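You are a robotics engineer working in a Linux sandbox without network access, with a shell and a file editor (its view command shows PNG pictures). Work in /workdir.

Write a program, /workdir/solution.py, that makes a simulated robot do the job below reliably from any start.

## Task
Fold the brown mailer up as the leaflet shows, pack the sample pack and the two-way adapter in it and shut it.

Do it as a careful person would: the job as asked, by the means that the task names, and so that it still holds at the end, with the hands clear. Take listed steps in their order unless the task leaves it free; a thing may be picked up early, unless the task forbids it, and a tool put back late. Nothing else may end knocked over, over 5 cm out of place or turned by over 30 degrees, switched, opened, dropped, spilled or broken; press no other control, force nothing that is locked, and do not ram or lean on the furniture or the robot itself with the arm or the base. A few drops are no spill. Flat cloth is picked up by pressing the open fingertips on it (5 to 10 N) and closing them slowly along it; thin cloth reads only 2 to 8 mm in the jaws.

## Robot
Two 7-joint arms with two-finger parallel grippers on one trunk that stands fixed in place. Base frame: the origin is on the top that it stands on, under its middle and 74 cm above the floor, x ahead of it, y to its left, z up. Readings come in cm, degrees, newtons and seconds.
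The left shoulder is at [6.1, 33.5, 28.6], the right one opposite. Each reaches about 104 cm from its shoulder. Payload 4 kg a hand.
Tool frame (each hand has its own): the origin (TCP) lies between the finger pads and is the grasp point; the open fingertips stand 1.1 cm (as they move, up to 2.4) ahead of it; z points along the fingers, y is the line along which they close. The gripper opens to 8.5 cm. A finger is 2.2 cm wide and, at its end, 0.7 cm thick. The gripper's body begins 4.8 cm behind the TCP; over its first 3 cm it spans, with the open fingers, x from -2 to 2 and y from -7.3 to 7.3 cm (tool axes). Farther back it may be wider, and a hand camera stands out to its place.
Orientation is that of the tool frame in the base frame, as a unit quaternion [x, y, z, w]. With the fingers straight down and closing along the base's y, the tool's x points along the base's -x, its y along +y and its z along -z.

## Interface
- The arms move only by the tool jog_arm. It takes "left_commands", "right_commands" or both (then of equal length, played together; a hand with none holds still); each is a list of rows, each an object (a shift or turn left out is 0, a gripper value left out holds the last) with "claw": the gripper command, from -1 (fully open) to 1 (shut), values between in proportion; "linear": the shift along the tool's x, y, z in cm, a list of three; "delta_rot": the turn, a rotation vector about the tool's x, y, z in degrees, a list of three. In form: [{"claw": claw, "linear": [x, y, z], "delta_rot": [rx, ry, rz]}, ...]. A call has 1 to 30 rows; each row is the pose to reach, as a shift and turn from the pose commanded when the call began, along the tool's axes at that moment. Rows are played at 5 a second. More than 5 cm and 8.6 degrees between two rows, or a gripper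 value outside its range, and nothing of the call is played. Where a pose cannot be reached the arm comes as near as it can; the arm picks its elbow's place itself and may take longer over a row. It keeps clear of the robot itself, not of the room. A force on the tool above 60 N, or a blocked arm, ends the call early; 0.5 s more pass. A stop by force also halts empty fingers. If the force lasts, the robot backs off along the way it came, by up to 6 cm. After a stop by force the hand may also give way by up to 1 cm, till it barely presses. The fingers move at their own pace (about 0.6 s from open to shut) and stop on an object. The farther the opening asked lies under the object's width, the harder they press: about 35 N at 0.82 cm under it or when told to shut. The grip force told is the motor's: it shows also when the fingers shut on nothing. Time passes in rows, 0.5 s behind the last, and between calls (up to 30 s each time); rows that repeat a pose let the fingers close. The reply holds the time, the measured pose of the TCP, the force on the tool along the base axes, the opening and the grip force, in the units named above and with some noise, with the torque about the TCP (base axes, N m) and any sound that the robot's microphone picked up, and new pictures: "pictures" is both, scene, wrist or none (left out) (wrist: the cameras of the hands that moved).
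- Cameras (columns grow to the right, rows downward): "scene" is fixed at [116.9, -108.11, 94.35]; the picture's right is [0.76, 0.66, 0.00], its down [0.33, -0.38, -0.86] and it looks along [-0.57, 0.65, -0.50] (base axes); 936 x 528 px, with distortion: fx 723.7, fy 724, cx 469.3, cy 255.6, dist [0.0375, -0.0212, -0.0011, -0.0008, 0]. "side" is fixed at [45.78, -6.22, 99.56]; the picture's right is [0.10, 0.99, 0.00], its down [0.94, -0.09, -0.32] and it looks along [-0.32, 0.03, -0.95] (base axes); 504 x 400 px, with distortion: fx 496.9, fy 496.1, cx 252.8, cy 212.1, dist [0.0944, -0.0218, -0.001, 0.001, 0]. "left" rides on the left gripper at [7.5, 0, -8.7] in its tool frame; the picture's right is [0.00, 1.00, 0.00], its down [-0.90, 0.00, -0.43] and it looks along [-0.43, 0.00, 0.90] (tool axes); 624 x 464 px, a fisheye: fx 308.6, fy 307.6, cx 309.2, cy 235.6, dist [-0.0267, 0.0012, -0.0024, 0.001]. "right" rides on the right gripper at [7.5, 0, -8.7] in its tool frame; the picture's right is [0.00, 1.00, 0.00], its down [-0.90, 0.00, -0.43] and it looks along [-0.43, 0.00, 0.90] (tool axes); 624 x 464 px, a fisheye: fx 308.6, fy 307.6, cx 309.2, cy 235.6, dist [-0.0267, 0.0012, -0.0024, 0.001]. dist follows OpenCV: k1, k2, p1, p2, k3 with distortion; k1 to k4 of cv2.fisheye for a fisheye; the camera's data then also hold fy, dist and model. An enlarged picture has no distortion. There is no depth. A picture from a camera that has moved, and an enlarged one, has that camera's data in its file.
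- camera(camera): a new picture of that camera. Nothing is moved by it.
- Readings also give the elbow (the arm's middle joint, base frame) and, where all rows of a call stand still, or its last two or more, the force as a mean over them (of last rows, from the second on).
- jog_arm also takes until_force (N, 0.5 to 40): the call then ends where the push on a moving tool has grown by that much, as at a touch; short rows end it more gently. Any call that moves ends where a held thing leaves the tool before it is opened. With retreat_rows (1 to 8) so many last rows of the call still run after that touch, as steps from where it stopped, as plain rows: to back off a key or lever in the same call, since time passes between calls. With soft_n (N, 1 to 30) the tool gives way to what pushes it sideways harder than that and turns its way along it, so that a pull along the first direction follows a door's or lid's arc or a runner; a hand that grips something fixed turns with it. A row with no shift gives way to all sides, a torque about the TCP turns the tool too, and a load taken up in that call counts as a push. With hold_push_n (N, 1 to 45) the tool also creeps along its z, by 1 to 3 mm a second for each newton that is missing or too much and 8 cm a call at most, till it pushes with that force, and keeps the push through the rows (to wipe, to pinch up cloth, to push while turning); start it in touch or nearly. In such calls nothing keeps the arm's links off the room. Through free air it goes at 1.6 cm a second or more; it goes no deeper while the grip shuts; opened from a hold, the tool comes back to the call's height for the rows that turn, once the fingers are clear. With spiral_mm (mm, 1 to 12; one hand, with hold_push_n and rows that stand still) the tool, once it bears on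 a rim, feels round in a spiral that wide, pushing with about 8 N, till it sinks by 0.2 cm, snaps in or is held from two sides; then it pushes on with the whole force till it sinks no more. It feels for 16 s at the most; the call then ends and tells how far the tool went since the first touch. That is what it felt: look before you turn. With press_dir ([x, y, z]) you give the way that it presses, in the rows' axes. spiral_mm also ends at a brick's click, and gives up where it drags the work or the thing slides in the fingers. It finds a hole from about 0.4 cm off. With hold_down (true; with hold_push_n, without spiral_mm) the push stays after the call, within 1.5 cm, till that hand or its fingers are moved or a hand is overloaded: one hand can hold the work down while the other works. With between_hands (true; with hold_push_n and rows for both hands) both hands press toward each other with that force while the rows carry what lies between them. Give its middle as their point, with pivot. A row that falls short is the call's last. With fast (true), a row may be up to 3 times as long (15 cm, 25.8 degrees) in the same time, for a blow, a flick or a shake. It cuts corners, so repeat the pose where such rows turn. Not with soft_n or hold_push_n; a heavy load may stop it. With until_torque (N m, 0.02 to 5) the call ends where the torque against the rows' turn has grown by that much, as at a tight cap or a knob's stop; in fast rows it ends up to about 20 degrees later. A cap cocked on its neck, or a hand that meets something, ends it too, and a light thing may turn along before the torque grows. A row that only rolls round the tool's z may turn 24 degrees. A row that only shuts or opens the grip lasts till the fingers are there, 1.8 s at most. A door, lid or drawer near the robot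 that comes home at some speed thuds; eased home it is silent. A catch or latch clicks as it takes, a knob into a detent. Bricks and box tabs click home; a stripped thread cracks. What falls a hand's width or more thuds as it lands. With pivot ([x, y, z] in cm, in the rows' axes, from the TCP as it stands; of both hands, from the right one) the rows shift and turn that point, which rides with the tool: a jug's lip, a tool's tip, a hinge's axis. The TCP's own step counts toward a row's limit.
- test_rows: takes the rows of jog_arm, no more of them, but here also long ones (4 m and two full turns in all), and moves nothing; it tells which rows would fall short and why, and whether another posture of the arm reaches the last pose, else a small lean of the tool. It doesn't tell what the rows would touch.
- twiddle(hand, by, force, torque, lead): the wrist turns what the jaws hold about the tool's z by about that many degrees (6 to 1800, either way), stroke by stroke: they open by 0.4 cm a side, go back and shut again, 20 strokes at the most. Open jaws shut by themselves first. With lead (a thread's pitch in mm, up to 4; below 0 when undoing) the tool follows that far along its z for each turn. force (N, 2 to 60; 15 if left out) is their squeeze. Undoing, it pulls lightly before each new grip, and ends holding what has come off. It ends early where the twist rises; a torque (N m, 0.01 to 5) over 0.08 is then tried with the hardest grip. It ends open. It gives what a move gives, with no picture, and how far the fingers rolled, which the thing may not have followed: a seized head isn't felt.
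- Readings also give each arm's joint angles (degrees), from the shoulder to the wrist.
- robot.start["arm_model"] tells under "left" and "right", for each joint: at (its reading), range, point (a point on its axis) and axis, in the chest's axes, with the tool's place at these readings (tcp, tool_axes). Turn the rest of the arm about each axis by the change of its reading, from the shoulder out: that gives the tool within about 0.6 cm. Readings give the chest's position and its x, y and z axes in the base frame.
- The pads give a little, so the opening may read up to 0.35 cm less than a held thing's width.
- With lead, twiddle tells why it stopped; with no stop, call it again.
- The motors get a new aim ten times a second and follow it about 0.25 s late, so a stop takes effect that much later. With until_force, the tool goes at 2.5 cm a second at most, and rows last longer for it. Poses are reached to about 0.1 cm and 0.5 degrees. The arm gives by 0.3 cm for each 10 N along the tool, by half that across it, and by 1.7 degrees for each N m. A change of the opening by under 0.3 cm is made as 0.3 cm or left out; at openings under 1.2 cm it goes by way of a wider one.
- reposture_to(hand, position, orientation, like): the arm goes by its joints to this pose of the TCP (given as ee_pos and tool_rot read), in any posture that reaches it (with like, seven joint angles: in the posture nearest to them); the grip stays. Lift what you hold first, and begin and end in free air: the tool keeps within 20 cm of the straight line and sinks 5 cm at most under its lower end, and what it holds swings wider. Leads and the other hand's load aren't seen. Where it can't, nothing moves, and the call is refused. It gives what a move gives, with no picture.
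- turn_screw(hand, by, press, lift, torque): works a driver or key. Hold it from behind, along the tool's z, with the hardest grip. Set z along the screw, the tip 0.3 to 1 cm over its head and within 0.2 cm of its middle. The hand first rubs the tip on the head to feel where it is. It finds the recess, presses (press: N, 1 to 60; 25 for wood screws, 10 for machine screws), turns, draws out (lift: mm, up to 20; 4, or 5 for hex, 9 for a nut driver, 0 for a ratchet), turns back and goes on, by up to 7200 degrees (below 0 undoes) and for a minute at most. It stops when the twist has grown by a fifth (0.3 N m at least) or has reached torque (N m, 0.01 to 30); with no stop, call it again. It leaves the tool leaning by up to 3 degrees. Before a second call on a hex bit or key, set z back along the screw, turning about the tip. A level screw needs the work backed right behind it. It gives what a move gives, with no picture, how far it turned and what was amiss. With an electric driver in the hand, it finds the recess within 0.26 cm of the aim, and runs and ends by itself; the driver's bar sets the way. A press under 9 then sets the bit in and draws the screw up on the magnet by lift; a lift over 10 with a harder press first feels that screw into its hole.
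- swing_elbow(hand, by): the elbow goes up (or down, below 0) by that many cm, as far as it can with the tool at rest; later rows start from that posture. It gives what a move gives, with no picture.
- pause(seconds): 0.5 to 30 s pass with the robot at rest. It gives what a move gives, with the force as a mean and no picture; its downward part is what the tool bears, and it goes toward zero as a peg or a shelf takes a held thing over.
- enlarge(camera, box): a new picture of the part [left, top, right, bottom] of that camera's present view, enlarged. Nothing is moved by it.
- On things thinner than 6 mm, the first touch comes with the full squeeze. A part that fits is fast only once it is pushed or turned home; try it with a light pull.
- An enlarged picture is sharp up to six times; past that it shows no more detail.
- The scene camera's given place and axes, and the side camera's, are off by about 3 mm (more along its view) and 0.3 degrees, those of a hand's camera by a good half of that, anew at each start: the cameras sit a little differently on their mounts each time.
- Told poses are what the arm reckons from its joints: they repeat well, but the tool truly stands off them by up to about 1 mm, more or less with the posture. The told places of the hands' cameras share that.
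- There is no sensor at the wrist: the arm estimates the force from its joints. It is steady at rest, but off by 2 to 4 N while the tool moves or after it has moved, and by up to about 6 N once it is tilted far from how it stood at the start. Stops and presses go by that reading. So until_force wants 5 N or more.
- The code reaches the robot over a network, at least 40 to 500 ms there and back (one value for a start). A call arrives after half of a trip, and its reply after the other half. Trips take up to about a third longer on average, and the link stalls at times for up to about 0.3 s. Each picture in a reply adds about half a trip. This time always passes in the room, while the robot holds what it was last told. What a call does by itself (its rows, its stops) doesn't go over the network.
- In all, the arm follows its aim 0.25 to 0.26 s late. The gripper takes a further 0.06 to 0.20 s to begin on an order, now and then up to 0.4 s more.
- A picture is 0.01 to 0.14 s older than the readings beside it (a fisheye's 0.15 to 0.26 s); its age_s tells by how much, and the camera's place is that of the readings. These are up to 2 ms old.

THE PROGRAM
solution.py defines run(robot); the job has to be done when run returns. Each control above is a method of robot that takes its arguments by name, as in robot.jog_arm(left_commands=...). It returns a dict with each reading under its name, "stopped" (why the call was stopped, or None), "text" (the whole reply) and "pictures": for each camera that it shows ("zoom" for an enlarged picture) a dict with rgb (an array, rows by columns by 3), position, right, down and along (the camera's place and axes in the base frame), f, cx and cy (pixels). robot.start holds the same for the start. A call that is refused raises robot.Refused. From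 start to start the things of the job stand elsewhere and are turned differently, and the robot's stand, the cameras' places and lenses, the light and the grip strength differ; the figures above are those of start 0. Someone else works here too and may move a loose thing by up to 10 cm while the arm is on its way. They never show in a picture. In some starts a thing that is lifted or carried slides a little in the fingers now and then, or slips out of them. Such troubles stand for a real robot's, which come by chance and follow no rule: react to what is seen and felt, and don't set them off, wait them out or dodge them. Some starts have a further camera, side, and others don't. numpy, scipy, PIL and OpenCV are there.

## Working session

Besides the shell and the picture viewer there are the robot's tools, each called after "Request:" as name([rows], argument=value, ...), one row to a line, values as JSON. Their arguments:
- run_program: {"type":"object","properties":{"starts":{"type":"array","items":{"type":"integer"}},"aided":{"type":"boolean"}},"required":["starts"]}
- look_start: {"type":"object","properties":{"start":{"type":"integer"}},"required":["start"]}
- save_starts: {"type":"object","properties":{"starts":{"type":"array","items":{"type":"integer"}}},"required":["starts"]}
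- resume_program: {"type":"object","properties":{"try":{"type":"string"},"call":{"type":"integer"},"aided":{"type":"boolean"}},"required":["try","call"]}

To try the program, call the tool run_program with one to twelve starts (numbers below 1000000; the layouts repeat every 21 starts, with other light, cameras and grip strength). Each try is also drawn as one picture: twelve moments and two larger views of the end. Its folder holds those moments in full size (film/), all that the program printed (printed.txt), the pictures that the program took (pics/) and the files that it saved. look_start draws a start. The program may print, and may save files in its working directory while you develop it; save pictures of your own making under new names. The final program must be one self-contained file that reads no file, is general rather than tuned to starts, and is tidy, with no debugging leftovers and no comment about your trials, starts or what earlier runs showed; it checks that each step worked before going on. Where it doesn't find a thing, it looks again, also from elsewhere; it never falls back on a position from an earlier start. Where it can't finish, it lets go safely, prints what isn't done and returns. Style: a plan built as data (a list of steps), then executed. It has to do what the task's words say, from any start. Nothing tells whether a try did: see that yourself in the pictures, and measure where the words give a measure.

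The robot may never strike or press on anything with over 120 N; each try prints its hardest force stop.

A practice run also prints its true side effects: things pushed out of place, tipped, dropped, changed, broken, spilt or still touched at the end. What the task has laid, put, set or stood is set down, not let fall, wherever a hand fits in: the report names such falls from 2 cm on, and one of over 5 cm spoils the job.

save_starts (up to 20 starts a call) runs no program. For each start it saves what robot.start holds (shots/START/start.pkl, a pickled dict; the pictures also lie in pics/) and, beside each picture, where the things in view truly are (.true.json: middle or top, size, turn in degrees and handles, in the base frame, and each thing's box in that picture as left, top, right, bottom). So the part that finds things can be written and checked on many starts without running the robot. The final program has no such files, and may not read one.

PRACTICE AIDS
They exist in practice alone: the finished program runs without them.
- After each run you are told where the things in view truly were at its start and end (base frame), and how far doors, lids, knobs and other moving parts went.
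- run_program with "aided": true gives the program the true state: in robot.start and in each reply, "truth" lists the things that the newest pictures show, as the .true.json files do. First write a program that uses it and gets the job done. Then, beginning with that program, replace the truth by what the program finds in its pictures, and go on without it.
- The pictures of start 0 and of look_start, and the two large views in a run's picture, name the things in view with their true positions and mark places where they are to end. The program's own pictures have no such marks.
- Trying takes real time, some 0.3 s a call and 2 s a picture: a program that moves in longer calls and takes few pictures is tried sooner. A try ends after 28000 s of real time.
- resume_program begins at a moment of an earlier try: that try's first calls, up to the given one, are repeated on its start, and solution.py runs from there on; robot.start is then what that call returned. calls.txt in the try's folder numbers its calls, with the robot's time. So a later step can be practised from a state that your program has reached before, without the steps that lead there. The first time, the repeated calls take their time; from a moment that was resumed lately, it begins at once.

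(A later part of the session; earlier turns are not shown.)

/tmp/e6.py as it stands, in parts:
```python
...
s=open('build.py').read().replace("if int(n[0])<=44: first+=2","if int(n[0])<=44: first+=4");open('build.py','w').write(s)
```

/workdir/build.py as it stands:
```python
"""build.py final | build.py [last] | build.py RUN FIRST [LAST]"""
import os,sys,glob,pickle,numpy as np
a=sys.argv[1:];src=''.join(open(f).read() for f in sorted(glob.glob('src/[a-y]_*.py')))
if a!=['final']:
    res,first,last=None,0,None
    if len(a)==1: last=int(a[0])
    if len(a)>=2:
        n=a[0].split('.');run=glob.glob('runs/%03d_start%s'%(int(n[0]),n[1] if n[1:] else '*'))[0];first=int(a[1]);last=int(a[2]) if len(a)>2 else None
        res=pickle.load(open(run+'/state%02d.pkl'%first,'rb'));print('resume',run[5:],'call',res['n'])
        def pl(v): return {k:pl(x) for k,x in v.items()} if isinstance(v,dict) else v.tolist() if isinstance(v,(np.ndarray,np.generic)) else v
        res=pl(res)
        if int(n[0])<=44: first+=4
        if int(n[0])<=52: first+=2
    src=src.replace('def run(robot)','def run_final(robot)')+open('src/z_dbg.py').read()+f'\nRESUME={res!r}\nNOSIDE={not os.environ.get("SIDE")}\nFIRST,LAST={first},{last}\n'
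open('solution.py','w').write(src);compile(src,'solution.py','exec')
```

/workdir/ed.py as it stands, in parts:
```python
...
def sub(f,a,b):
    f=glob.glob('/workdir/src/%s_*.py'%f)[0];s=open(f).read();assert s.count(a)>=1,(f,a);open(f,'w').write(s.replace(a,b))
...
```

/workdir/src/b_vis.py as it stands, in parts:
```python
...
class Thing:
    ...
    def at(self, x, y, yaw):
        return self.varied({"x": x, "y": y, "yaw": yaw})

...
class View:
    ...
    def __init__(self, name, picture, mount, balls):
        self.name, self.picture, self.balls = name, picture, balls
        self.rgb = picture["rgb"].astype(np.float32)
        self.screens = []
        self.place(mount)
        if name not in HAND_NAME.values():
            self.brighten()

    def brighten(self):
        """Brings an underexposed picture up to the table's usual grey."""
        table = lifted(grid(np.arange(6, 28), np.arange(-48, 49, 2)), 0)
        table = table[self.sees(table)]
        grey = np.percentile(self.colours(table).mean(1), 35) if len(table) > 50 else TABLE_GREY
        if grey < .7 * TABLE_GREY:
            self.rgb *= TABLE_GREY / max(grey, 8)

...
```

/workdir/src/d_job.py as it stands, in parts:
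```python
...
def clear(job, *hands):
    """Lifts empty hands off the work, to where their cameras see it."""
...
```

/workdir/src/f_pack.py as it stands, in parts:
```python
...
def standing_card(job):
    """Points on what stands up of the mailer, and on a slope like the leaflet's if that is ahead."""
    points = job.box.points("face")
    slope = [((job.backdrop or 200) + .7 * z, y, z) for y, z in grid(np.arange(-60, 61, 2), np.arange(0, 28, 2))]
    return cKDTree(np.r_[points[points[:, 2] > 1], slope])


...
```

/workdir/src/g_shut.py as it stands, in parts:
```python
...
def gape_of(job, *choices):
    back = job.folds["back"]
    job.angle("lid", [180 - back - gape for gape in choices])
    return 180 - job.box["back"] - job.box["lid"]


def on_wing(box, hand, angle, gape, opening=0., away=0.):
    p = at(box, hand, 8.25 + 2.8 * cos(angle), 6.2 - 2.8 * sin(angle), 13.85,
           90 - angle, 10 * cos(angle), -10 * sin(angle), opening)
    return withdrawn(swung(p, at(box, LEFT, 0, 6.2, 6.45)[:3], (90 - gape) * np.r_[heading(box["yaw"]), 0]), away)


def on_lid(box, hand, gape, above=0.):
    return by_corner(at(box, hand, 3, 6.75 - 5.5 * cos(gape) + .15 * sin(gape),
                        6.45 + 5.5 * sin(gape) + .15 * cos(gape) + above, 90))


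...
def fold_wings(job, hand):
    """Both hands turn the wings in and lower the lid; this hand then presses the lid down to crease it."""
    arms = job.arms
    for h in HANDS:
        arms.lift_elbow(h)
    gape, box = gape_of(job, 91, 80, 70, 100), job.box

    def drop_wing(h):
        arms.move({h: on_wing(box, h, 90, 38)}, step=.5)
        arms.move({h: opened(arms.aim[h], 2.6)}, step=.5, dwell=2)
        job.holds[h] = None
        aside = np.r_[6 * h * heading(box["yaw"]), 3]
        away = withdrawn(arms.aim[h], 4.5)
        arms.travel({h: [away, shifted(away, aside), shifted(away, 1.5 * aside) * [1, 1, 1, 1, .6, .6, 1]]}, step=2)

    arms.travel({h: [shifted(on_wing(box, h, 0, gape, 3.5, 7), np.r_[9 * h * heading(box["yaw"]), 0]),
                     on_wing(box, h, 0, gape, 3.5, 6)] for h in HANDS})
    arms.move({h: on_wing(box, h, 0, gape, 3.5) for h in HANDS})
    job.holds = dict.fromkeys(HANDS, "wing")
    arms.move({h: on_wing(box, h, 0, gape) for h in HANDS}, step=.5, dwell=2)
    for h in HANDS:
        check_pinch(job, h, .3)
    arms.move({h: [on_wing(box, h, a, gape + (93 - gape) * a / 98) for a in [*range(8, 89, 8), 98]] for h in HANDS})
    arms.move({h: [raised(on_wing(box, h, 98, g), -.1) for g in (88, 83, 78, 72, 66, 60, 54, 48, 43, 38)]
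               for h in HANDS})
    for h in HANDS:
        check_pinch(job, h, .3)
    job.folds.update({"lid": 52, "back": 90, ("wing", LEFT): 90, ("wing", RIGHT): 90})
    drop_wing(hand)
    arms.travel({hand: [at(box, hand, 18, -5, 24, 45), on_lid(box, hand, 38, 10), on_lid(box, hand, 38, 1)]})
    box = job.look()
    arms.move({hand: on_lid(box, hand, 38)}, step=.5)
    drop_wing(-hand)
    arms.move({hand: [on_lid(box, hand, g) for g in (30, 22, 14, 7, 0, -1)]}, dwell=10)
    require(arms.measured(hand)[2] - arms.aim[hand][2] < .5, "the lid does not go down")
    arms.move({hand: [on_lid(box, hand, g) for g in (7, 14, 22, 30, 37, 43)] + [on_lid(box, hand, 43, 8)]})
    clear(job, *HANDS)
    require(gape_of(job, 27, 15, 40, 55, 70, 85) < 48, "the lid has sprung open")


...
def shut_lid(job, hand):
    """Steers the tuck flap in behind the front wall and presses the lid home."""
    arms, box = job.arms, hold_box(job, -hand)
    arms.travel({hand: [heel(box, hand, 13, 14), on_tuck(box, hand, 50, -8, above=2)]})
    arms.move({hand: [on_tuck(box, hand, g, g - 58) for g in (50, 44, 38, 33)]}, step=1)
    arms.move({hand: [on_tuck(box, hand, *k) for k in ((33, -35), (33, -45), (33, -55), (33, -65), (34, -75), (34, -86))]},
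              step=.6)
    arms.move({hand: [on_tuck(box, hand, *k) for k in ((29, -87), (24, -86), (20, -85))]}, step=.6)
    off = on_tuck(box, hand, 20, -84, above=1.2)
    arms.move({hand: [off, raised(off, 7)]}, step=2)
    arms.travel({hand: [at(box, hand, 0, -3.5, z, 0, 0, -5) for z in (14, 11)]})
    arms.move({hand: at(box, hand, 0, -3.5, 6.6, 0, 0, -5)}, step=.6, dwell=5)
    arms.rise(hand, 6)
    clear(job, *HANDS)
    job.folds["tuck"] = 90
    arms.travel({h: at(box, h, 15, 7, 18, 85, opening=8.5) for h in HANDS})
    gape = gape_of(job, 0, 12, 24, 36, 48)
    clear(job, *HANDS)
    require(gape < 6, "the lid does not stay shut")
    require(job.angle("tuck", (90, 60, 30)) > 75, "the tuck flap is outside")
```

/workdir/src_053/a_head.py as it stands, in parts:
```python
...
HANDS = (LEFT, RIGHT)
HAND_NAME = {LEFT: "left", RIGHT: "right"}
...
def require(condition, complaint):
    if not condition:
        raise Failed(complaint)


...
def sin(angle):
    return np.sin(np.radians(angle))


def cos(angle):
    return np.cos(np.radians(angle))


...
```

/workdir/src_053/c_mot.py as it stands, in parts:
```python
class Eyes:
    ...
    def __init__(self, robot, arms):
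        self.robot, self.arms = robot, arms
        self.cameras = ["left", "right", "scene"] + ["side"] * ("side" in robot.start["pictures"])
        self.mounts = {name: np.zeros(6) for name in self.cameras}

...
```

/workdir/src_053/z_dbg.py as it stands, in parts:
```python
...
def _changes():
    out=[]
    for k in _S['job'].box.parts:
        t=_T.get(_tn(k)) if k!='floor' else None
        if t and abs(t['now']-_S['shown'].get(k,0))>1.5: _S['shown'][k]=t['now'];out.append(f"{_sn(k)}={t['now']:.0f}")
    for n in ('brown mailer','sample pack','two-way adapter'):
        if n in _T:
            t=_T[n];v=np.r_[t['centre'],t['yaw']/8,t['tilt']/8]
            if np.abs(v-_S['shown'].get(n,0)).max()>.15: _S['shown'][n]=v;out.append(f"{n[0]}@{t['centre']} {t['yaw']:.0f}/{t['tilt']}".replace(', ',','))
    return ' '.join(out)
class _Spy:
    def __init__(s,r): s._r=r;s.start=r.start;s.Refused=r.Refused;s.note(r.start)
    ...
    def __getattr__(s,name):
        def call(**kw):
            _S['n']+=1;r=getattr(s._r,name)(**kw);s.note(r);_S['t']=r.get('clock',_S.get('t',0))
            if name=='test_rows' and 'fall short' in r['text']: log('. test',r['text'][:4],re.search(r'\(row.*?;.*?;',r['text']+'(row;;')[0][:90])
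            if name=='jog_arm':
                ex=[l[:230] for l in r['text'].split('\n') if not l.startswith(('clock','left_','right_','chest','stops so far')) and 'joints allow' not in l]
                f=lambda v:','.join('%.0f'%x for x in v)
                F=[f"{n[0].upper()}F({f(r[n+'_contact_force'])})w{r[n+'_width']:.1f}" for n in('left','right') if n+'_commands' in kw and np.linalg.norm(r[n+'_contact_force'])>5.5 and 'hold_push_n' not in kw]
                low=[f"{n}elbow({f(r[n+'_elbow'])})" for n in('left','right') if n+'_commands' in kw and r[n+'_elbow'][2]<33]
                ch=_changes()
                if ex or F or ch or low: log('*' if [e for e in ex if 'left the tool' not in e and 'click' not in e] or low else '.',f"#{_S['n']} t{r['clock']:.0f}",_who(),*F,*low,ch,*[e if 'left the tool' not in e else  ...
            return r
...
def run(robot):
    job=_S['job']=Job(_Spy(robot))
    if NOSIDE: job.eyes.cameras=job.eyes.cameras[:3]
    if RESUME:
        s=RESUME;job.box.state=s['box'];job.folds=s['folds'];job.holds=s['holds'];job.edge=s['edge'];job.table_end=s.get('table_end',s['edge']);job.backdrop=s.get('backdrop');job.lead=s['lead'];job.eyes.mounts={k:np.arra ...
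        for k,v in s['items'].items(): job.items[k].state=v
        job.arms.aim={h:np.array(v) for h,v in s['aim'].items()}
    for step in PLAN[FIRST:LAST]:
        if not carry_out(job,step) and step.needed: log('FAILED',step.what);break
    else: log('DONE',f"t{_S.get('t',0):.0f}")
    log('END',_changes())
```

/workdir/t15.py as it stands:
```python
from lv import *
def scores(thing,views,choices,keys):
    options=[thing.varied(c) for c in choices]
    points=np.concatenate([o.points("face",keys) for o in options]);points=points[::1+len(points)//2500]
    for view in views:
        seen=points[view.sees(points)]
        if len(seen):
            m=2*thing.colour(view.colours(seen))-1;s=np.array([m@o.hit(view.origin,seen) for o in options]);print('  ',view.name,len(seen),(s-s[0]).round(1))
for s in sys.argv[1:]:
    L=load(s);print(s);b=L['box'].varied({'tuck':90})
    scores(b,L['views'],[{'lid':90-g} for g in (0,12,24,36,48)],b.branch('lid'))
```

View /workdir/pics/a.png

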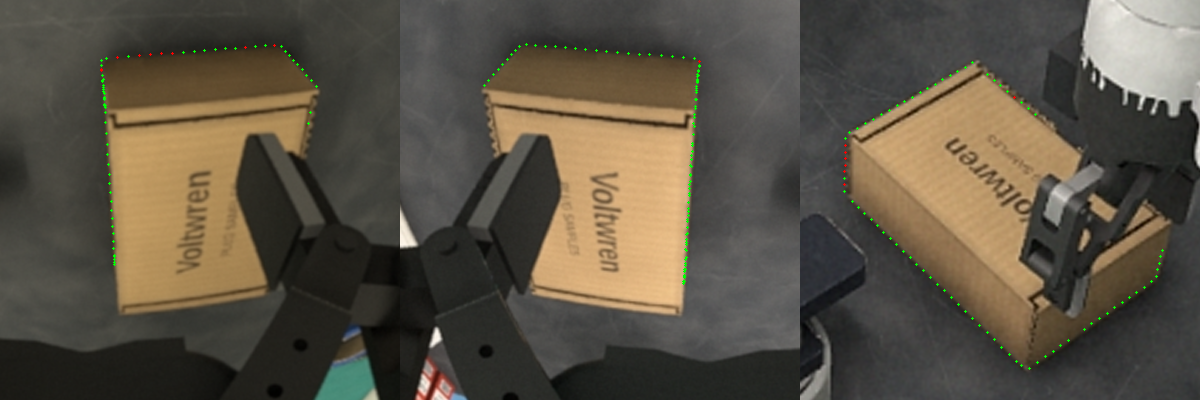

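```bash
cd /workdir && cat > /tmp/p1.py <<'EOF'
from ed import *
sub('c','''self.cameras = ["left", "right", "scene"] + ["side"] * ("side" in robot.start["pictures"])''','''self.cameras = ["left", "right", "scene"]''')
sub('b','''        if name not in HAND_NAME.values():
            self.brighten()''','''        if name == "scene":
            self.brighten()''')
sub('g','''at(box, h, 15, 7, 18, 85, opening=8.5) for h in HANDS})
    gape = gape_of(job, 0, 12, 24, 36, 48)
    clear(job, *HANDS)
    require(gape < 6,''','''at(box, h, 15, 7, 18, 85) for h in HANDS})
    gape = gape_of(job, 0, 22, 40)
    clear(job, *HANDS)
    require(gape < 7,''')
sub('g','''90 - angle, 10 * cos(angle), -10 * sin(angle), opening)''','''90 - angle, 4 * cos(angle), -4 * sin(angle), opening)''')
sub('g','''    gape, box = gape_of(job, 91, 80, 70, 100), job.box
''','''    gape, box = gape_of(job, 91, 80, 70, 100), job.box
    low = 43 if job.backdrop else 38
''')
sub('g','on_wing(box, h, 90, 38)','on_wing(box, h, 90, low)')
sub('g','for g in (88, 83, 78, 72, 66, 60, 54, 48, 43, 38)]\n               for h in HANDS})','for g in np.linspace(88, low, 10)] for h in HANDS})')
sub('g','{"lid": 52, ','{"lid": 90 - low, ')
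sub('g','on_lid(box, hand, 38, 10), on_lid(box, hand, 38, 1)','on_lid(box, hand, low, 10), on_lid(box, hand, low, 1)')
sub('g','on_lid(box, hand, 38)}','on_lid(box, hand, low)}')
sub('g','for g in (30, 22, 14, 7, 0, -1)]','for g in (37, 30, 22, 14, 7, 0, -1)]')
sub('f','+ .7 * z, y, z)','+ .5 * z, y, z)')
sub('z',"""    return ' '.join(out)
class""","""    for n in _T:
        if 'hinge' not in _T[n] and 'now' not in _T[n] and n in('leaflet','masking tape','marker pen'):
            v=np.r_[_T[n]['centre']];o=_S['shown'].setdefault(n,v)
            if np.abs(v-o).max()>.35: _S['shown'][n]=v;out.append(f"MOVED {n}{v}")
    return ' '.join(out)
class""")
sub('z',"""'*' if [e for e in ex if 'left the tool' not in e and 'click' not in e] or low else""","""'*' if [e for e in ex if 'left the tool' not in e and 'click' not in e] or low or 'MOVED' in ch else""")
sub('z',"""job.eyes.cameras=s['cameras'];""","")
EOF
PYTHONPATH=. python3 /tmp/p1.py; python3 build.py 54.117 22; cat src/e_fold.py
```

```text
resume 054_start117 call 562

# ---------------------------------------------------------------- folding the walls and ears

class Flap:
    """Fingertip poses against a flap that lies `length` long in the direction `outward` from its hinge."""

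    def __init__(self, box, hand, hinge, outward, length, twist=0.):
        self.box, self.hand, self.length, self.twist = box, hand, length, twist
        self.hinge, self.outward = np.array(hinge), np.array(outward)
        self.half_tip = abs(self.outward @ turn([0, 0, twist])[:2, :2]) @ [.75, 1.1]

    def twisted(self, twist):
        return Flap(self.box, self.hand, self.hinge, self.outward, self.length, twist)

    def push(self, force):
        """How hard a fingertip that feels this force pushes toward the hinge."""
        return (force @ turn([0, 0, self.box["yaw"]]))[:2] @ (self.outward * [self.hand, 1])

    def beside(self, distance, z):
        spot = self.hinge + self.outward * (distance + self.half_tip)
        return within_reach(self.box, self.hand, *spot, z, self.twist)

    def on_edge(self, angle, radius):
        return self.beside(radius * cos(angle), radius * sin(angle) - .05)

    def on_face(self, angle):
        if angle < 90:
            return self.beside((self.length - .25 * cos(angle)) * cos(angle) + .15 * sin(angle),
                               max(self.length * sin(angle) - 1.15, .1))
        radius = self.length - 1.3
        return self.beside(radius * cos(angle) + .15 * sin(angle), .15 + radius * sin(angle) - .15 * cos(angle))


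def catch_edge(job, flap, force):
    """Presses a fingertip against a flat flap's edge. Returns how far from the hinge it aims, unless it rides up."""
    arms, hand, length = job.arms, flap.hand, flap.length
    arms.move({hand: [flap.beside(length + .8, 1), flap.beside(length + .8, -.2)]}, step=.5, dwell=2)
    ground = arms.measured(hand)[2] - arms.aim[hand][2]
    for radius in length - np.arange(.25, 1.2, .15):
        arms.move({hand: flap.beside(radius, -.2)}, step=.5, dwell=1)
        if arms.measured(hand)[2] - arms.aim[hand][2] > ground + .12:
            break
        if flap.push(arms.force(hand)) > force:
            return radius
    arms.move({hand: flap.beside(radius, 1)})
    return None


def lift_flap(job, flap, force, twists):
    """Lifts a flat flap by its edge, with the first twist of the fingertip that bites."""
    arms, hand, length = job.arms, flap.hand, flap.length
    arms.travel({hand: [flap.twisted(twists[0]).beside(length + .8, z) for z in (10, 1)]})
    for flap in map(flap.twisted, twists):
        radius = catch_edge(job, flap, force)
        if radius:
            break
    require(radius, "the fingertip does not catch the flap's edge")
    arms.move({hand: [flap.on_edge(a, radius) for a in (1, 2, 4, 6, 9, 12, 15, 18, 21, 24, 28, 32, 36, 40, 45, 50)]})
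    arms.travel({hand: [flap.on_edge(38, radius), flap.on_edge(26, radius),
                        flap.beside(length + .8, length * sin(24)), flap.beside(length + .8, .6)]})


def crease_flap(job, flap, peak):
    """Pushes a lifted flap far over, so that it springs back to about upright."""
    arms, hand = job.arms, flap.hand
    angles = (18, 26, 34, 42, 50, 60, 70, 80, 90, 100, 110, 120, 128, 135, 142, peak)
    arms.move({hand: [flap.on_face(a) for a in angles]})
    arms.wait(4)
    arms.travel({hand: [flap.on_face(a) for a in (135, 120, 105, 90, 75)] + [raised(flap.on_face(65), 5)]})
    clear(job, hand)


def front_flap(box, hand, x):
    return Flap(box, hand, (x, -5.9), (0, -1), WALL)


def front_grip(job):
    """The hand and the place along the front wall where a fingertip can get at its edge, if any."""
    options = []
    for hand in HANDS:
        for x in (3.5, 4.5, 5.5, 6.5):
            table_left = job.edge - at(job.box, hand, x, -12.2, 0)[0]
            if not -1.5 < table_left < 1.4:
                strain = cramp(hand, at(job.box, hand, x, -1, 2)) + cramp(-hand, at(job.box, -hand, 5, 2, 0)) * 1.5
                options.append((strain + 5 * x + 10 * (table_left < 2), hand, x))
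    return min(options)[1:] if options else None


def push_blank_back(job):
    """Slides the flat blank away from the table's edge by the edges of its side flaps."""
    def both(y, z):
        return {h: within_reach(job.box, h, 18, y, z) for h in HANDS}
    job.arms.travel(both(-8.5, 8))
    job.arms.travel(both(-8.5, 1))
    job.arms.move(both(-8.5, -.1), step=.5)
    job.arms.move(both(-3.2, -.1), step=.6)
    job.arms.move(both(-4.5, 1))
    clear(job, *HANDS)


def raise_front(job):
    job.look()
    if not job.folds.get("front") and not front_grip(job):
        push_blank_back(job)
        job.look()
    hand, x = front_grip(job) or (LEFT, 3.5)
    hold_floor(job, -hand, 8.5 - x, 2, 10)
    peak = 157
    if job.folds.get("front", 0) < 15:
        lift_flap(job, front_flap(job.box, hand, x), 11, (0, 5, -5))
    for _ in range(2):
        flap = front_flap(job.box, hand, x)
        if peak > 157 or job.arms.aim[hand][2] > 5:
            job.arms.travel({hand: [flap.beside(WALL + 1, 10), flap.beside(WALL + 1, .6)]})
        crease_flap(job, flap, peak)
        angle = job.angle("front", (88, 100, 75, 60, 45, 30, 15, 0))
        if not 15 < angle < 85:
            break
        peak += 4
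    require(angle > 80, "the front wall does not stand")
    clear(job, -hand)


BLANK_BLOCKS = ((22.8, -6.1, 6.1), (14.4, -7, 12), (13.6, 12, 21.5), (10.5, 12, 22.6), (7.8, 12, 29.35))
FINGER_BLOCKS = ((27, 0, 3), (17.5, 7, 10.5))


def room_around(points, places, blocks=BLANK_BLOCKS):
    """For each place (x, y, yaw) of the blank with its front wall up, how far the points stay from it.

    Each block is half a width in the mailer's x, and a range of its y.
    """
    offsets = points[None, :, :2] - places[:, None, :2]
    c, s = cos(places[:, 2:]), sin(places[:, 2:])
    x, y = abs(offsets[..., 0] * c + offsets[..., 1] * s), offsets[..., 1] * c - offsets[..., 0] * s
    return np.min([np.hypot(np.maximum(x - half, 0), np.maximum(np.maximum(near - y, y - far), 0))
                   for half, near, far in blocks], axis=(0, 2))


def work_route(job, names):
    """Where to fold the rest and the way there past these items, as places (x, y, yaw).

    The lid has to come out from under the robot's mast, the floor has to stay on the table.
    """
    start = np.array([job.box["x"], job.box["y"], job.box["yaw"]])
    farthest = min(job.edge - 2, 35)
    goals = np.array([(x, y, yaw) for x in farthest - np.arange(4) for y in np.arange(-18, 19)
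                      for yaw in np.arange(66, 115, 3)], float)
    bases = np.array([(0, 0), shoulder(LEFT)[:2], shoulder(RIGHT)[:2]])
    cost = 50 * np.maximum(5.4 - room_around(bases, goals), 0)
    cost += 5 * np.maximum(goals[:, 0] + 5 * abs(cos(goals[:, 2])) + 1.5 - job.edge, 0)
    cost += .1 * abs(goals[:, 1]) + .005 * (goals[:, 2] - 90) ** 2 + .3 * (farthest - goals[:, 0])
    outlines = [job.items[name].points("rim")[::5] for name in names]
    for outline in outlines:
        cost += 4 * np.maximum(1.2 - room_around(outline, goals, FINGER_BLOCKS), 0)
    for hand in HANDS:
        ear = goals[:, :2] + hand * 14 * heading(goals[:, 2]).T + 9 * heading(goals[:, 2] + 90).T
        cost += .1 * np.maximum(26 - np.linalg.norm(ear - shoulder(hand)[:2], axis=1), 0) ** 2
    goals, cost = goals[np.argsort(cost)[:400]], np.sort(cost)[:400]
    rearmost = min(job.box.points("rim")[:, 0].min(), 0)
    best = None
    for ahead in ((.5, .5, .5), (.2, .9, .5), (.25, .5, .9), (.3, .9, .9), (.7, .3, .3), (.7, .8, .2), (.7, .2, .8)):
        vias = start + (goals - start) * ahead
        track = np.concatenate([np.linspace(start + 0 * vias, vias, 6)[1:], np.linspace(vias, goals, 6)[1:]])
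        behind = (track[..., 0] - 29.35 * sin(track[..., 2]) - 6.5 * abs(cos(track[..., 2]))).min(0)
        total = cost + 3 * np.maximum(rearmost - behind, 0) + .02 * np.ptp(ahead)
        for outline in outlines:
            total += 4 * np.maximum(1.5 - room_around(outline, track.reshape(-1, 3)).reshape(10, -1).min(0), 0)
        i = total.argmin()
        if best is None or total[i] < best[0]:
            best = total[i], [start, vias[i], goals[i]]
    return best[1]


def rolling_place(job, place):
    """Where the side walls are rolled in, if the ears are folded at this place."""
    return np.array(place if abs(place[1]) < 4.5 else (min(job.edge - 2.5, 35), 0, 90))


def room_for_work(job, points, route):
    """How far the points stay from the blank on its route and from the fingers that work round it."""
    places = np.array(route + [rolling_place(job, route[-1])])
    track = np.linspace(places[:-1], places[1:], 6).reshape(-1, 3)
    return min(room_around(points, track).min(), room_around(points, places[-2:], FINGER_BLOCKS).min())


def carry_blank(job):
    """Slides the blank by its front wall to where both hands can work on it."""
    job.look()
    places = [job.box.at(*place) for place in work_route(job, job.found)]
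    lean = 90 - job.box["front"]

    def grip(box, hand, facing, height=3., opening=0.):
        return at(box, hand, 5, -5.9 - height * sin(lean), .15 + height * cos(lean), facing, 0, -lean, opening)

    def strain(option):
        poses = [grip(box, *option) for box in places]
        return max(cramp(option[0], p) for p in poses) + 3 * max(max(abs(winding(option[0], p)) for p in poses) - 150, 0)

    hand, facing = min([(h, f) for h in HANDS for f in (90, -90)], key=lambda o: strain(o) + 8 * (o[1] < 0))
    job.arms.travel({-hand: shifted(hover(job, -hand), [0, -hand * 8, 4])})
    job.arms.travel({hand: grip(job.box, hand, facing, 11, 4)})
    require(np.linalg.norm(job.look().centre - places[0].centre) < 1, "the mailer has moved")
    job.arms.travel({hand: grip(job.box, hand, facing, 3, 4)})
    pinch(job, hand, grip(job.box, hand, facing), .3, "front wall")
    job.arms.move({hand: [grip(box, hand, facing) for box in places[1:]]}, step=1.5, holding=True)
    check_pinch(job, hand, .3)
    let_go(job, hand)
    job.box = places[-1]
    clear(job, *HANDS)
    box = job.look()
    require(np.linalg.norm(box.centre - places[-1].centre) < .8 and abs(box["yaw"] - places[-1]["yaw"]) < 2.5,
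            "the mailer is not at its work place")
    job.lead = LEFT if box["y"] < -4 else RIGHT


def turn_front_ear(job, hand):
    """Pushes a front ear far round, so that it springs back to about square."""
    arms, box = job.arms, job.box

    def on_ear(angle, z=2.1):
        facing = np.clip(angle, 0, 90)
        off = .15 + .75 * abs(sin(angle - facing)) + 1.1 * abs(cos(angle - facing))
        return within_reach(box, hand, 9 + 3.7 * cos(angle) + off * sin(angle),
                            -6.2 + 3.7 * sin(angle) - off * cos(angle), z, facing)

    arms.travel({hand: [within_reach(box, hand, 12.2, -11.5, z) for z in (12, 2.1)]})
    arms.move({hand: [on_ear(a) for a in (-26, -13, 0, 13, 26, 39, 52, 65, 78, 91, 104, 117, 130, 138, 146)]})
    arms.wait(4)
    arms.travel({hand: [on_ear(a) for a in (125, 105, 85, 70)] + [on_ear(70, 10)]})
    clear(job, hand)
    require(job.angle(("front ear", hand), (86, 60, 40, 20, 0, -20)) > 50, "the front ear is not folded in")


def fold_front_ear(job, hand):
    hold_floor(job, -hand)
    turn_front_ear(job, hand)


def stand_back_ear(job, hand, side):
    """This hand stands up the back ear of that side of the mailer, which lies on the hand's own side."""
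    flap = Flap(head_on(job.box), hand, (9, 8.6 * hand * side), (1, 0), 5.4)
    lift_flap(job, flap, 8.5, (-6, 4, -15, -30))
    crease_flap(job, flap, 149)
    require(job.angle(("back ear", side), (86, 60, 40, 20, 0)) > 65, "the back ear does not stand")


def fold_back_ear(job, hand):
    if job.folds.get(("back ear", hand), 0) <= 65:
        hold_floor(job, -hand)
        stand_back_ear(job, hand, hand)


def raise_handle(job, hand):
    """Stands a back ear up as a handle, if the blank has to be turned round."""
    if job.backdrop:
        hold_floor(job, -hand, 5.5, -16)
        stand_back_ear(job, hand, -hand)
        clear(job, -hand)


def turn_round(job, hand):
    """Turns a blank by its handle until the lid points to the robot. The handle passes on the far side."""
    if not job.backdrop or abs(job.look()["yaw"] - 90) < 15:
        return
    arms, box = job.arms, job.box
    sweep = -hand * (hand * (box["yaw"] - 90) % 360)
    hub, end = np.array([job.backdrop - 27.5, -2 * hand]), box.at(job.backdrop - 18.5, -4 * hand, box["yaw"] + sweep)
    places = [box] + [box.at(*(hub - 5 * heading(yaw + 90)), yaw)
                      for yaw in box["yaw"] + sweep * np.linspace(0, 1, 13)[1:-2]] + [end]
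    grips = np.array([at(place, -hand, 9.15, 8.6, 2.4) for place in places])
    grips[:, 3] -= 180 * round(np.mean([winding(hand, p) for p in grips]) / 180)
    arms.travel({-hand: pose(32, -36 * hand, 20, -70 * hand, opening=8.5)})
    arms.travel({hand: opened(raised(grips[0], 9), 4)})
    require(np.linalg.norm(job.look().centre - box.centre) < 1, "the mailer has moved")
    arms.travel({hand: opened(grips[0], 4)})
    pinch(job, hand, grips[0], .3, "handle")
    try:
        arms.move({hand: list(grips)}, step=1.5, holding=True)
    finally:
        job.box = places[abs(grips[:, 3] - arms.aim[hand][3]).argmin()]
        job.box = job.box.varied({"yaw": wrap(job.box["yaw"] - 90) + 90})
    let_go(job, hand)
    clear(job, *HANDS)
    require(abs(job.look()["yaw"] - 90) < 15, "the mailer has not turned with the hand")


def true_front(job, hand):
    """Sets the front wall just short of upright, where the side walls roll in past its ears."""
    hold_floor(job, -hand)
    for extra in (0, 2, 6, None):
        angle = job.angle("front", (86,))
        if 85.5 < angle < 90.5 or extra is None:
            break
        flap = front_flap(job.box, hand, 5)
        if angle < 88:
            start, end = flap.beside(3.5, 4.5), flap.on_face(88 + extra)
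        else:
            start, end = flap.beside(-4.5, 4.5), flap.beside(-2.35 + WALL * cos(88 - extra), 4.5)
        job.arms.travel({hand: [raised(start, 7), start]})
        job.arms.move({hand: end}, step=.6, dwell=2)
        job.arms.travel({hand: start})
        clear(job, hand)
    require(83.5 < angle < 92.5, "the front wall does not stay upright")


def on_back_ear(box, hand, angle, slant, opening=0., away=0.):
    """The pinch on a back ear when the back wall is raised by `angle`."""
    p = at(box, hand, 9.05, 5.9 + 3.6 * cos(angle) - 3.1 * sin(angle), .15 + 3.6 * sin(angle) + 3.1 * cos(angle),
           0, 0, 90 - angle - slant, opening)
    return withdrawn(p, away - 1.6)


def take_back_ear(job, hand, start, end, slant):
    """Pinches a back ear so that the arm can swing the back wall from `start` to `end`."""
    arms, box = job.arms, job.box
    while max(cramp(hand, on_back_ear(box, hand, a, slant)) for a in np.linspace(start, end, 8)) > 0 and slant + end < 155:
        slant += 2
    above = on_back_ear(box, hand, start, slant, 3.5, 8)
    arms.travel({hand: [raised(above, 2), above]})
    arms.move({hand: on_back_ear(box, hand, start, slant, 3.5)})
    pinch(job, hand, on_back_ear(box, hand, start, slant), .3, "back ear")


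def swing_back_wall(job, hand, goal):
    """Turns the hand that holds a back ear about the back wall's hinge until the wall stands at the goal."""
    arms = job.arms
    for _ in range(3):
        hinge, axis = at(job.box, hand, 0, 5.9, .15)[:3], np.r_[heading(job.box["yaw"]), 0]
        way = goal - job.folds["back"]
        arms.move({hand: [swung(arms.aim[hand], hinge, a * axis) for a in np.linspace(0, way, 2 + int(abs(way) / 6))[1:]]})
        check_pinch(job, hand, .3)
        if abs(job.angle("back", (goal - 1, goal - 10, goal - 25, goal - 45)) - goal) < 2.5:
            break
    require(abs(job.folds["back"] - goal) < 6, "the back wall does not follow the hand")


def raise_back(job, hand):
    """Raises the back wall hand over hand. The other hand is left holding it upright."""
    job.folds.setdefault("back", 0)
    if not job.holds[hand] and job.holds[-hand] != "back ear":
        hold_floor(job, -hand)
        angle = job.angle("back", (job.folds["back"], 0, 10, 20, 30, 40, 50))
        take_back_ear(job, hand, angle, 52, 75)
        swing_back_wall(job, hand, 52)
    if job.holds[-hand] != "back ear":
        clear(job, -hand)
        angle = job.angle("back", (job.folds["back"], 10, 20, 30, 40, 50, 60, 70))
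        take_back_ear(job, -hand, angle, 91, 38 + max(51 - angle, 0))
    if job.holds[hand] == "back ear":
        let_go(job, hand, 3, 8)
    if not job.holds[hand]:
        press_floor(job, hand, 3, 0, 8, 25)
    job.folds["back"] = job.box["back"]
    swing_back_wall(job, -hand, 90.5)
    clear(job, hand)
    job.folds["lid"] = 0


def is_at(box, x, y, yaw):
    return np.linalg.norm(box.centre - (x, y)) < 1.5 and abs(box["yaw"] - yaw) < 4


def slide_held(job, x, y, yaw):
    """Slides the mailer to a place with the hands that hold it."""
    box, arms = job.box, job.arms
    shift = np.array([x - box["x"], y - box["y"], 0])
    paths, widths = {}, {hand: arms.width(hand) for hand in HANDS if job.holds[hand]}
    for hand in HANDS:
        if hand in widths:
            poses = [shifted(swung(arms.aim[hand], np.r_[box.centre, 0], [0, 0, share * (yaw - box["yaw"])]), share * shift)
                     for share in np.linspace(0, 1, 5)]
            paths[hand] = [raised(p, .2) for p in poses] + poses[-1:]
        elif shift[1] * hand > 0:
            arms.travel({hand: shifted(hover(job, hand), shift * [0, 1, 0])})
    arms.move(paths, step=1.5, holding=True)
    job.box = box.at(x, y, yaw)
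    for hand, width in widths.items():
        check_pinch(job, hand, width)


def centre_box(job, hand):
    """Slides the mailer by both back ears to where the side walls are rolled in. This hand then lets go."""
    box = job.look()
    place = rolling_place(job, [box["x"], box["y"], box["yaw"]])
    if not is_at(box, *place):
        for h in HANDS:
            if not job.holds[h]:
                take_back_ear(job, h, box["back"], box["back"], 38)
        slide_held(job, *place)
        require(is_at(job.look(), *place), "the mailer is not where it was slid")
    if job.holds[hand]:
        let_go(job, hand, 2.5)
        clear(job, hand)


# ---------------------------------------------------------------- rolling the side walls

DRAW_RADIUS = 4.2
SIDE_STATES = {"shut": (90, 90, 90), "flat": (0, 0, 0), "creased": (52, 45, 65), "lifted": (22, 0, 0),
               "raised": (50, 2, 2), "bent": (50, 40, 5)}


def astride(box, hand, x, z, opening=0., lean=0., y=1.5):
    """A pose at a side wall, by the inner fingertip's inner corner (x, z), leaning outward by `lean`."""
    half = opening / 2 + .75
    p = within_reach(box, hand, x + half * cos(lean), y, z - half * sin(lean), lean_y=-12, opening=opening)
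    p[4:6] += hand * lean * heading(box["yaw"])
    return p


def on_wall(box, hand, x, z, opening=0.):
    return within_reach(box, hand, x, 0, z, lean_y=-12, opening=opening)


def raise_side(job, hand, flat):
    """Pushes a side flap upright. A flat one is tipped up by the holding hand, so that a fingertip gets under it."""
    arms, box = job.arms, job.box

    def under(angle, radius, lean):
        return astride(box, hand, 9.33 + radius * cos(angle), .15 + radius * sin(angle), lean=lean)

    arms.travel({hand: [astride(box, hand, 25, 12, lean=45), astride(box, hand, 24, 1.3, lean=45)]})
    if flat:
        level, pivot = arms.aim[-hand], at(box, -hand, 9.33, 0, 0)[:3]
        tipped = [swung(level, pivot, hand * angle * np.r_[front_of(box), 0]) for angle in (2, 4, 6.5)]
        arms.move({-hand: tipped}, dwell=1)
        arms.move({hand: astride(box, hand, 20.9, 1.3, lean=45)}, step=1)
        arms.move({-hand: tipped[1::-1] + [level], hand: [under(a, 11.6, 45) for a in (8, 11, 14)]})
        arms.press(-hand, 12)
    path = ((14, 11.6, 45), (24, 11.6, 45), (35, 11.5, 45), (45, 11.2, 45), (55, 10.7, 42), (65, 10.2, 36),
            (75, 9.8, 30), (83, 9.5, 25), (89, 9.3, 20))
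    arms.move({hand: [under(*k) for k in path]}, step=1.2)


def bend_over(job, hand):
    """Bends the flap over the upright outer wall and spreads the fingers across it."""
    def over(angle, distance, lean, opening=0.):
        return astride(job.box, hand, 9.33 + distance * cos(angle), 6.45 + distance * sin(angle), opening, lean)

    path = (100, 3, 15), (115, 2.8, 12), (130, 3, 9), (145, 3.8, 6), (158, 4.8, 3), (168, DRAW_RADIUS + 1.45, 0)
    job.arms.move({hand: [over(*k) for k in path]}, step=.6)
    job.arms.move({hand: over(168, DRAW_RADIUS + 1.45, 0, DRAW_RADIUS + 1.8)}, step=.5, dwell=1)


def gather_side(job, hand):
    """Pushes a creased side wall that stands half open upright, with the fingers spread across it."""
    def by_outer_finger(x, z, opening, lean):
        return astride(job.box, hand, x - (opening + .75) * cos(lean), z + (opening + .75) * sin(lean), opening, lean)

    job.arms.travel({hand: [by_outer_finger(19, 12, 8, 45), by_outer_finger(15, 3, 8, 45)]})
    path = (9.6, 3, 8, 45), (9.6, 3.6, 7, 32), (9.6, 4.3, 6, 18), (9.7, 4.8, 5.6, 6)
    job.arms.move({hand: [by_outer_finger(*k) for k in path]}, step=.8)


def squeezing(box, hand, x, z, opening, lean=0.):
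    half = opening / 2 + .75
    return astride(box, hand, x - half * cos(lean), z + half * sin(lean), opening, lean)


def squeeze_side(job, hand, first):
    """Draws the inner wall down from the angle `first` and squeezes it against the ears."""
    arms, box = job.arms, job.box

    def drawing(angle, outer, lean):
        x = 8.67 - DRAW_RADIUS * cos(angle) - .15 * sin(angle)
        z = 6.33 - DRAW_RADIUS * sin(angle) + .15 * cos(angle)
        return astride(box, hand, x - .75 * cos(lean), z + .75 * sin(lean), outer - x - 3.7 * sin(lean), lean)

    job.holds[hand] = "side flap"
    for part in (((2, 10.5, 0), (13, 10.4, 0)), ((24, 10.2, 0), (36, 9.9, -4)), ((46, 9.7, -8), (56, 9.6, -10)),
                 ((63, 9.55, -10),)):
        if part[0][0] >= first:
            arms.move({hand: [drawing(*k) for k in part]}, step=.5)
    for x, opening, lean in ((8.75, 1.9, -8), (8.85, 1.3, -6), (8.95, .7, -3), (9, 0, 0), (8.95, 0, 3), (9, 0, 0)):
        arms.move({hand: squeezing(box, hand, x, 2.85, opening, lean)}, step=.5, dwell=1)
    check_pinch(job, hand, 1)


def seat_tabs(job, hand):
    """Drags the pinched inner wall down into the floor's slots, then presses on the ridge till the tabs click."""
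    arms, box = job.arms, job.box
    pinched, top, clicks = arms.aim[hand], arms.measured(hand)[2], arms.clicks
    for depth in (1, 1.3, 1.6, 1.9, 2.2):
        arms.move({hand: raised(pinched, -depth)}, step=.4, dwell=1)
        if top - arms.measured(hand)[2] > .35:
            break
    slack = raised(pinched, arms.measured(hand)[2] - pinched[2] - .2)
    arms.move({hand: slack}, step=.5)
    for opening in (1.3, 2.6):
        arms.move({hand: opened(slack, opening)}, step=.5, dwell=1)
    job.holds[hand] = None
    arms.travel({hand: [on_wall(box, hand, 9, 8, 2.6), on_wall(box, hand, 8.35, 8)]})
    arms.move({hand: on_wall(box, hand, 8.35, 7)}, dwell=2)
    arms.press(hand, 25, rows=6)
    height = 7 + arms.aim[hand][2] - on_wall(box, hand, 8.35, 7)[2]
    arms.rise(hand, 1.5)
    clear(job, hand)
    return arms.clicks > clicks or 6 < height < 6.45


def side_state(job, hand):
    """Looks how far a side has been folded."""
    keys = [(part, hand) for part in ("outer", "ridge", "inner")]
    choices = [dict(zip(keys, angles)) for angles in SIDE_STATES.values()]
    job.views = job.eyes.views()
    box = likeliest(job.box.varied(job.folds), job.views, choices, keys)
    job.folds.update({key: box[key] for key in keys})
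    job.look()
    return list(SIDE_STATES)[choices.index({key: box[key] for key in keys})]


def roll_side(job, hand):
    """Folds a side wall up and over the ears and presses its tabs into the floor's slots."""
    require(job.holds[-hand], "the mailer is not held")
    state = side_state(job, hand)
    if state == "shut":
        pinch_wall(job, hand, "side flap")
    elif state == "creased":
        gather_side(job, hand)
        squeeze_side(job, hand, 24)
    else:
        if job.angle(("front ear", hand), (86, 75, 60, 40)) < 78:
            turn_front_ear(job, hand)
        raise_side(job, hand, state == "flat")
        bend_over(job, hand)
        squeeze_side(job, hand, 0)
    seated = seat_tabs(job, hand)
    require(side_state(job, hand) == "shut", "the side wall has sprung open")
    require(seated, "the tabs are not in their slots")
    job.folds.update({"front": 89, "back": 89})


def pinch_wall(job, hand, what):
    arms, box = job.arms, job.box
    arms.travel({hand: [on_wall(box, hand, 8.9, 12, 3), on_wall(box, hand, 8.9, 8.5, 3)]})
    arms.move({hand: on_wall(box, hand, 8.9, 2.8, 3)})
    pinch(job, hand, on_wall(box, hand, 9, 2.8), 1, what)


def take_wall(job, hand):
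    """This hand takes the mailer by its finished side wall and the other lets go."""
    if not job.holds[hand]:
        job.look()
        pinch_wall(job, hand, "side wall")
    if job.holds[-hand]:
        let_go(job, -hand)
        clear(job, -hand)


def set_box_back(job, hand):
    """Slides the box wholly onto the table."""
    take_wall(job, hand)
    job.arms.rise(hand, .3)
    job.look()
    x = min(job.edge - 6.5, 30)
    slide_held(job, x, 0, 90)
    let_go(job, hand)
    clear(job, *HANDS)
    require(is_at(job.look(), x, 0, 90), "the box is not where it was slid")
```

Request:
resume_program(try="054_start117", call=562, aided=true)

```text
start 117: the program ran to its end; ended at 770 s after 72 calls; force stops 0; side effects: none; picture: runs/055_start117/film.png
truly, at the start (base frame, cm): brown mailer middle [9.7, 15.8, 0.2], turned -98.0 degrees; sample pack middle [23.1, 41.3, 1.0], turned 149.0 degrees; brown mailer inside top [10.1, 15.7, 0.3], turned -98.0 degrees; two-way adapter middle [19.3, -28.5, 1.0], turned 157.0 degrees; leaflet middle [51.9, 10.2, 13.3], turned -92.0 degrees; fuse carton middle [58.0, 56.0, 4.5], turned -87.0 degrees; brown mailer tuck flap middle [35.9, 12.1, 0.2], turned to -0.0 degrees (shut 90.0, open 0.0); marker pen middle [47.0, 50.0, 0.9], turned -78.0 degrees; brown mailer right lid wing middle [26.1, 2.8, 0.2], turned to 0.0 degrees (shut 90.0, open 0.0); fuse carton middle [58.5, 48.5, 4.5], turned -92.0 degrees; brown mailer lid middle [27.5, 13.3, 0.2], turned to -0.0 degrees (shut 90.0, open 0.0); fuse carton middle [58.0, 41.0, 4.5], turned -85.0 degrees; brown mailer right back ear middle [16.9, 3.0, 0.2], turned to 0.0 degrees (shut 90.0, open 0.0); brown mailer back wall middle [18.7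, 14.5, 0.2], turned to -0.0 degrees (shut 90.0, open 0.0); brown mailer left lid wing middle [29.0, 23.7, 0.2], turned to 0.0 degrees (shut 90.0, open 0.0); grip carton middle [58.5, -20.0, 4.5], turned -94.0 degrees
truly, at the end (base frame, cm): brown mailer middle [21.2, 0.1, 0.2], turned 89.0 degrees; sample pack middle [21.4, 3.2, 1.3], turned 178.0 degrees; two-way adapter middle [20.6, -3.5, 1.3], turned -179.0 degrees; brown mailer right wall top middle [21.3, 9.1, 6.4], turned to 93.6 degrees (shut 90.0, open 0.0); brown mailer left wall top middle [21.0, -8.9, 6.4], turned to 93.1 degrees (shut 90.0, open 0.0); brown mailer right outer wall middle [21.3, 9.4, 3.3], turned to 89.6 degrees (shut 90.0, open 0.0); brown mailer right lid wing middle [21.1, 8.4, 4.1], turned to 87.9 degrees (shut 90.0, open 0.0); brown mailer left outer wall middle [21.0, -9.3, 3.3], turned to 89.6 degrees (shut 90.0, open 0.0); brown mailer left lid wing middle [20.8, -8.2, 4.1], turned to 89.0 degrees (shut 90.0, open 0.0); brown mailer right inner wall middle [21.3, 8.8, 3.3], turned to 86.8 degrees (shut 90.0, open 0.0); brown mailer left inner wall middle [21.0, -8.6, 3.3], turned to 86.2 degrees (shut 90.0, open 0.0); brown mailer lid middle [20.9, 0.1, 6.4], turned to 90.9 degrees (shut 90.0, open 0.0); brown mailer tuck flap middle [26.7, 0.0, 3.6], turned to 88.6 degrees (shut 90.0, open 0.0); brown mailer front wall middle [27.1, 0.0, 3.3], turned to 90.0 degrees (shut 90.0, open 0.0); leaflet middle [51.9, 10.3, 13.3], turned -92.0 degrees; brown mailer back wall middle [15.2, 0.2, 3.3], turned to 89.3 degrees (shut 90.0, open 0.0)
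truly, parts that move: brown mailer tuck flap turns from 90 (shut) to 0 (open) degrees: -0 at the start, -0 to 113.3 on the way, 88.6 at the end; brown mailer right lid wing turns from 90 (shut) to 0 (open) degrees: 0 at the start, -0.3 to 97.6 on the way, 87.9 at the end; brown mailer lid turns from 90 (shut) to 0 (open) degrees: -0 at the start, -2.7 to 91 on the way, 90.9 at the end; brown mailer right back ear turns from 90 (shut) to 0 (open) degrees: 0 at the start, 0 to 0 on the way, 0 at the end; brown mailer back wall turns from 90 (shut) to 0 (open) degrees: -0 at the start, -0 to 91.3 on the way, 89.3 at the end; brown mailer left lid wing turns from 90 (shut) to 0 (open) degrees: 0 at the start, -0.3 to 97.5 on the way, 89 at the end; brown mailer left wall top turns from 90 (shut) to 0 (open) degrees: 93.7 at the start, 93.1 to 93.7 on the way, 93.1 at the end; brown mailer right wall top turns from 90 (shut) to 0 (open) degrees: 92.5 at the start, 92.3 to 93.6 on the way, 93.6 at the end
```

```bash
cd /workdir && python3 t15.py 55.117:$(grep -B1 '^A lid 9\|^A lid 89' runs/055_start117/log.txt | grep '^L' | tail -1 | cut -d' ' -f2); tail -6 runs/055_start117/log.txt; python3 build.py; rm -rf src_056; cp -r src src_056
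```

```text
55.117:9
   left 503 [  0.  -31.9 -62.3 -71.9 -55.8]
   right 471 [  0. -36. -66. -72. -55.]
   scene 934 [   0.   -30.7 -102.7 -133.7 -157.7]
L 9 #630 angle<_angle s0.88 err -0.09,0.02,-0.0 TL-4 IL+3 TR-3 IR+4
A lid 90.0 true 90.9
L 10 #634 angle<_angle s0.86 err -0.06,0.04,0.0 TL-4 IL+3 TR-3 IR+4
A tk 90.0 true 88.6
DONE t769
END 
```

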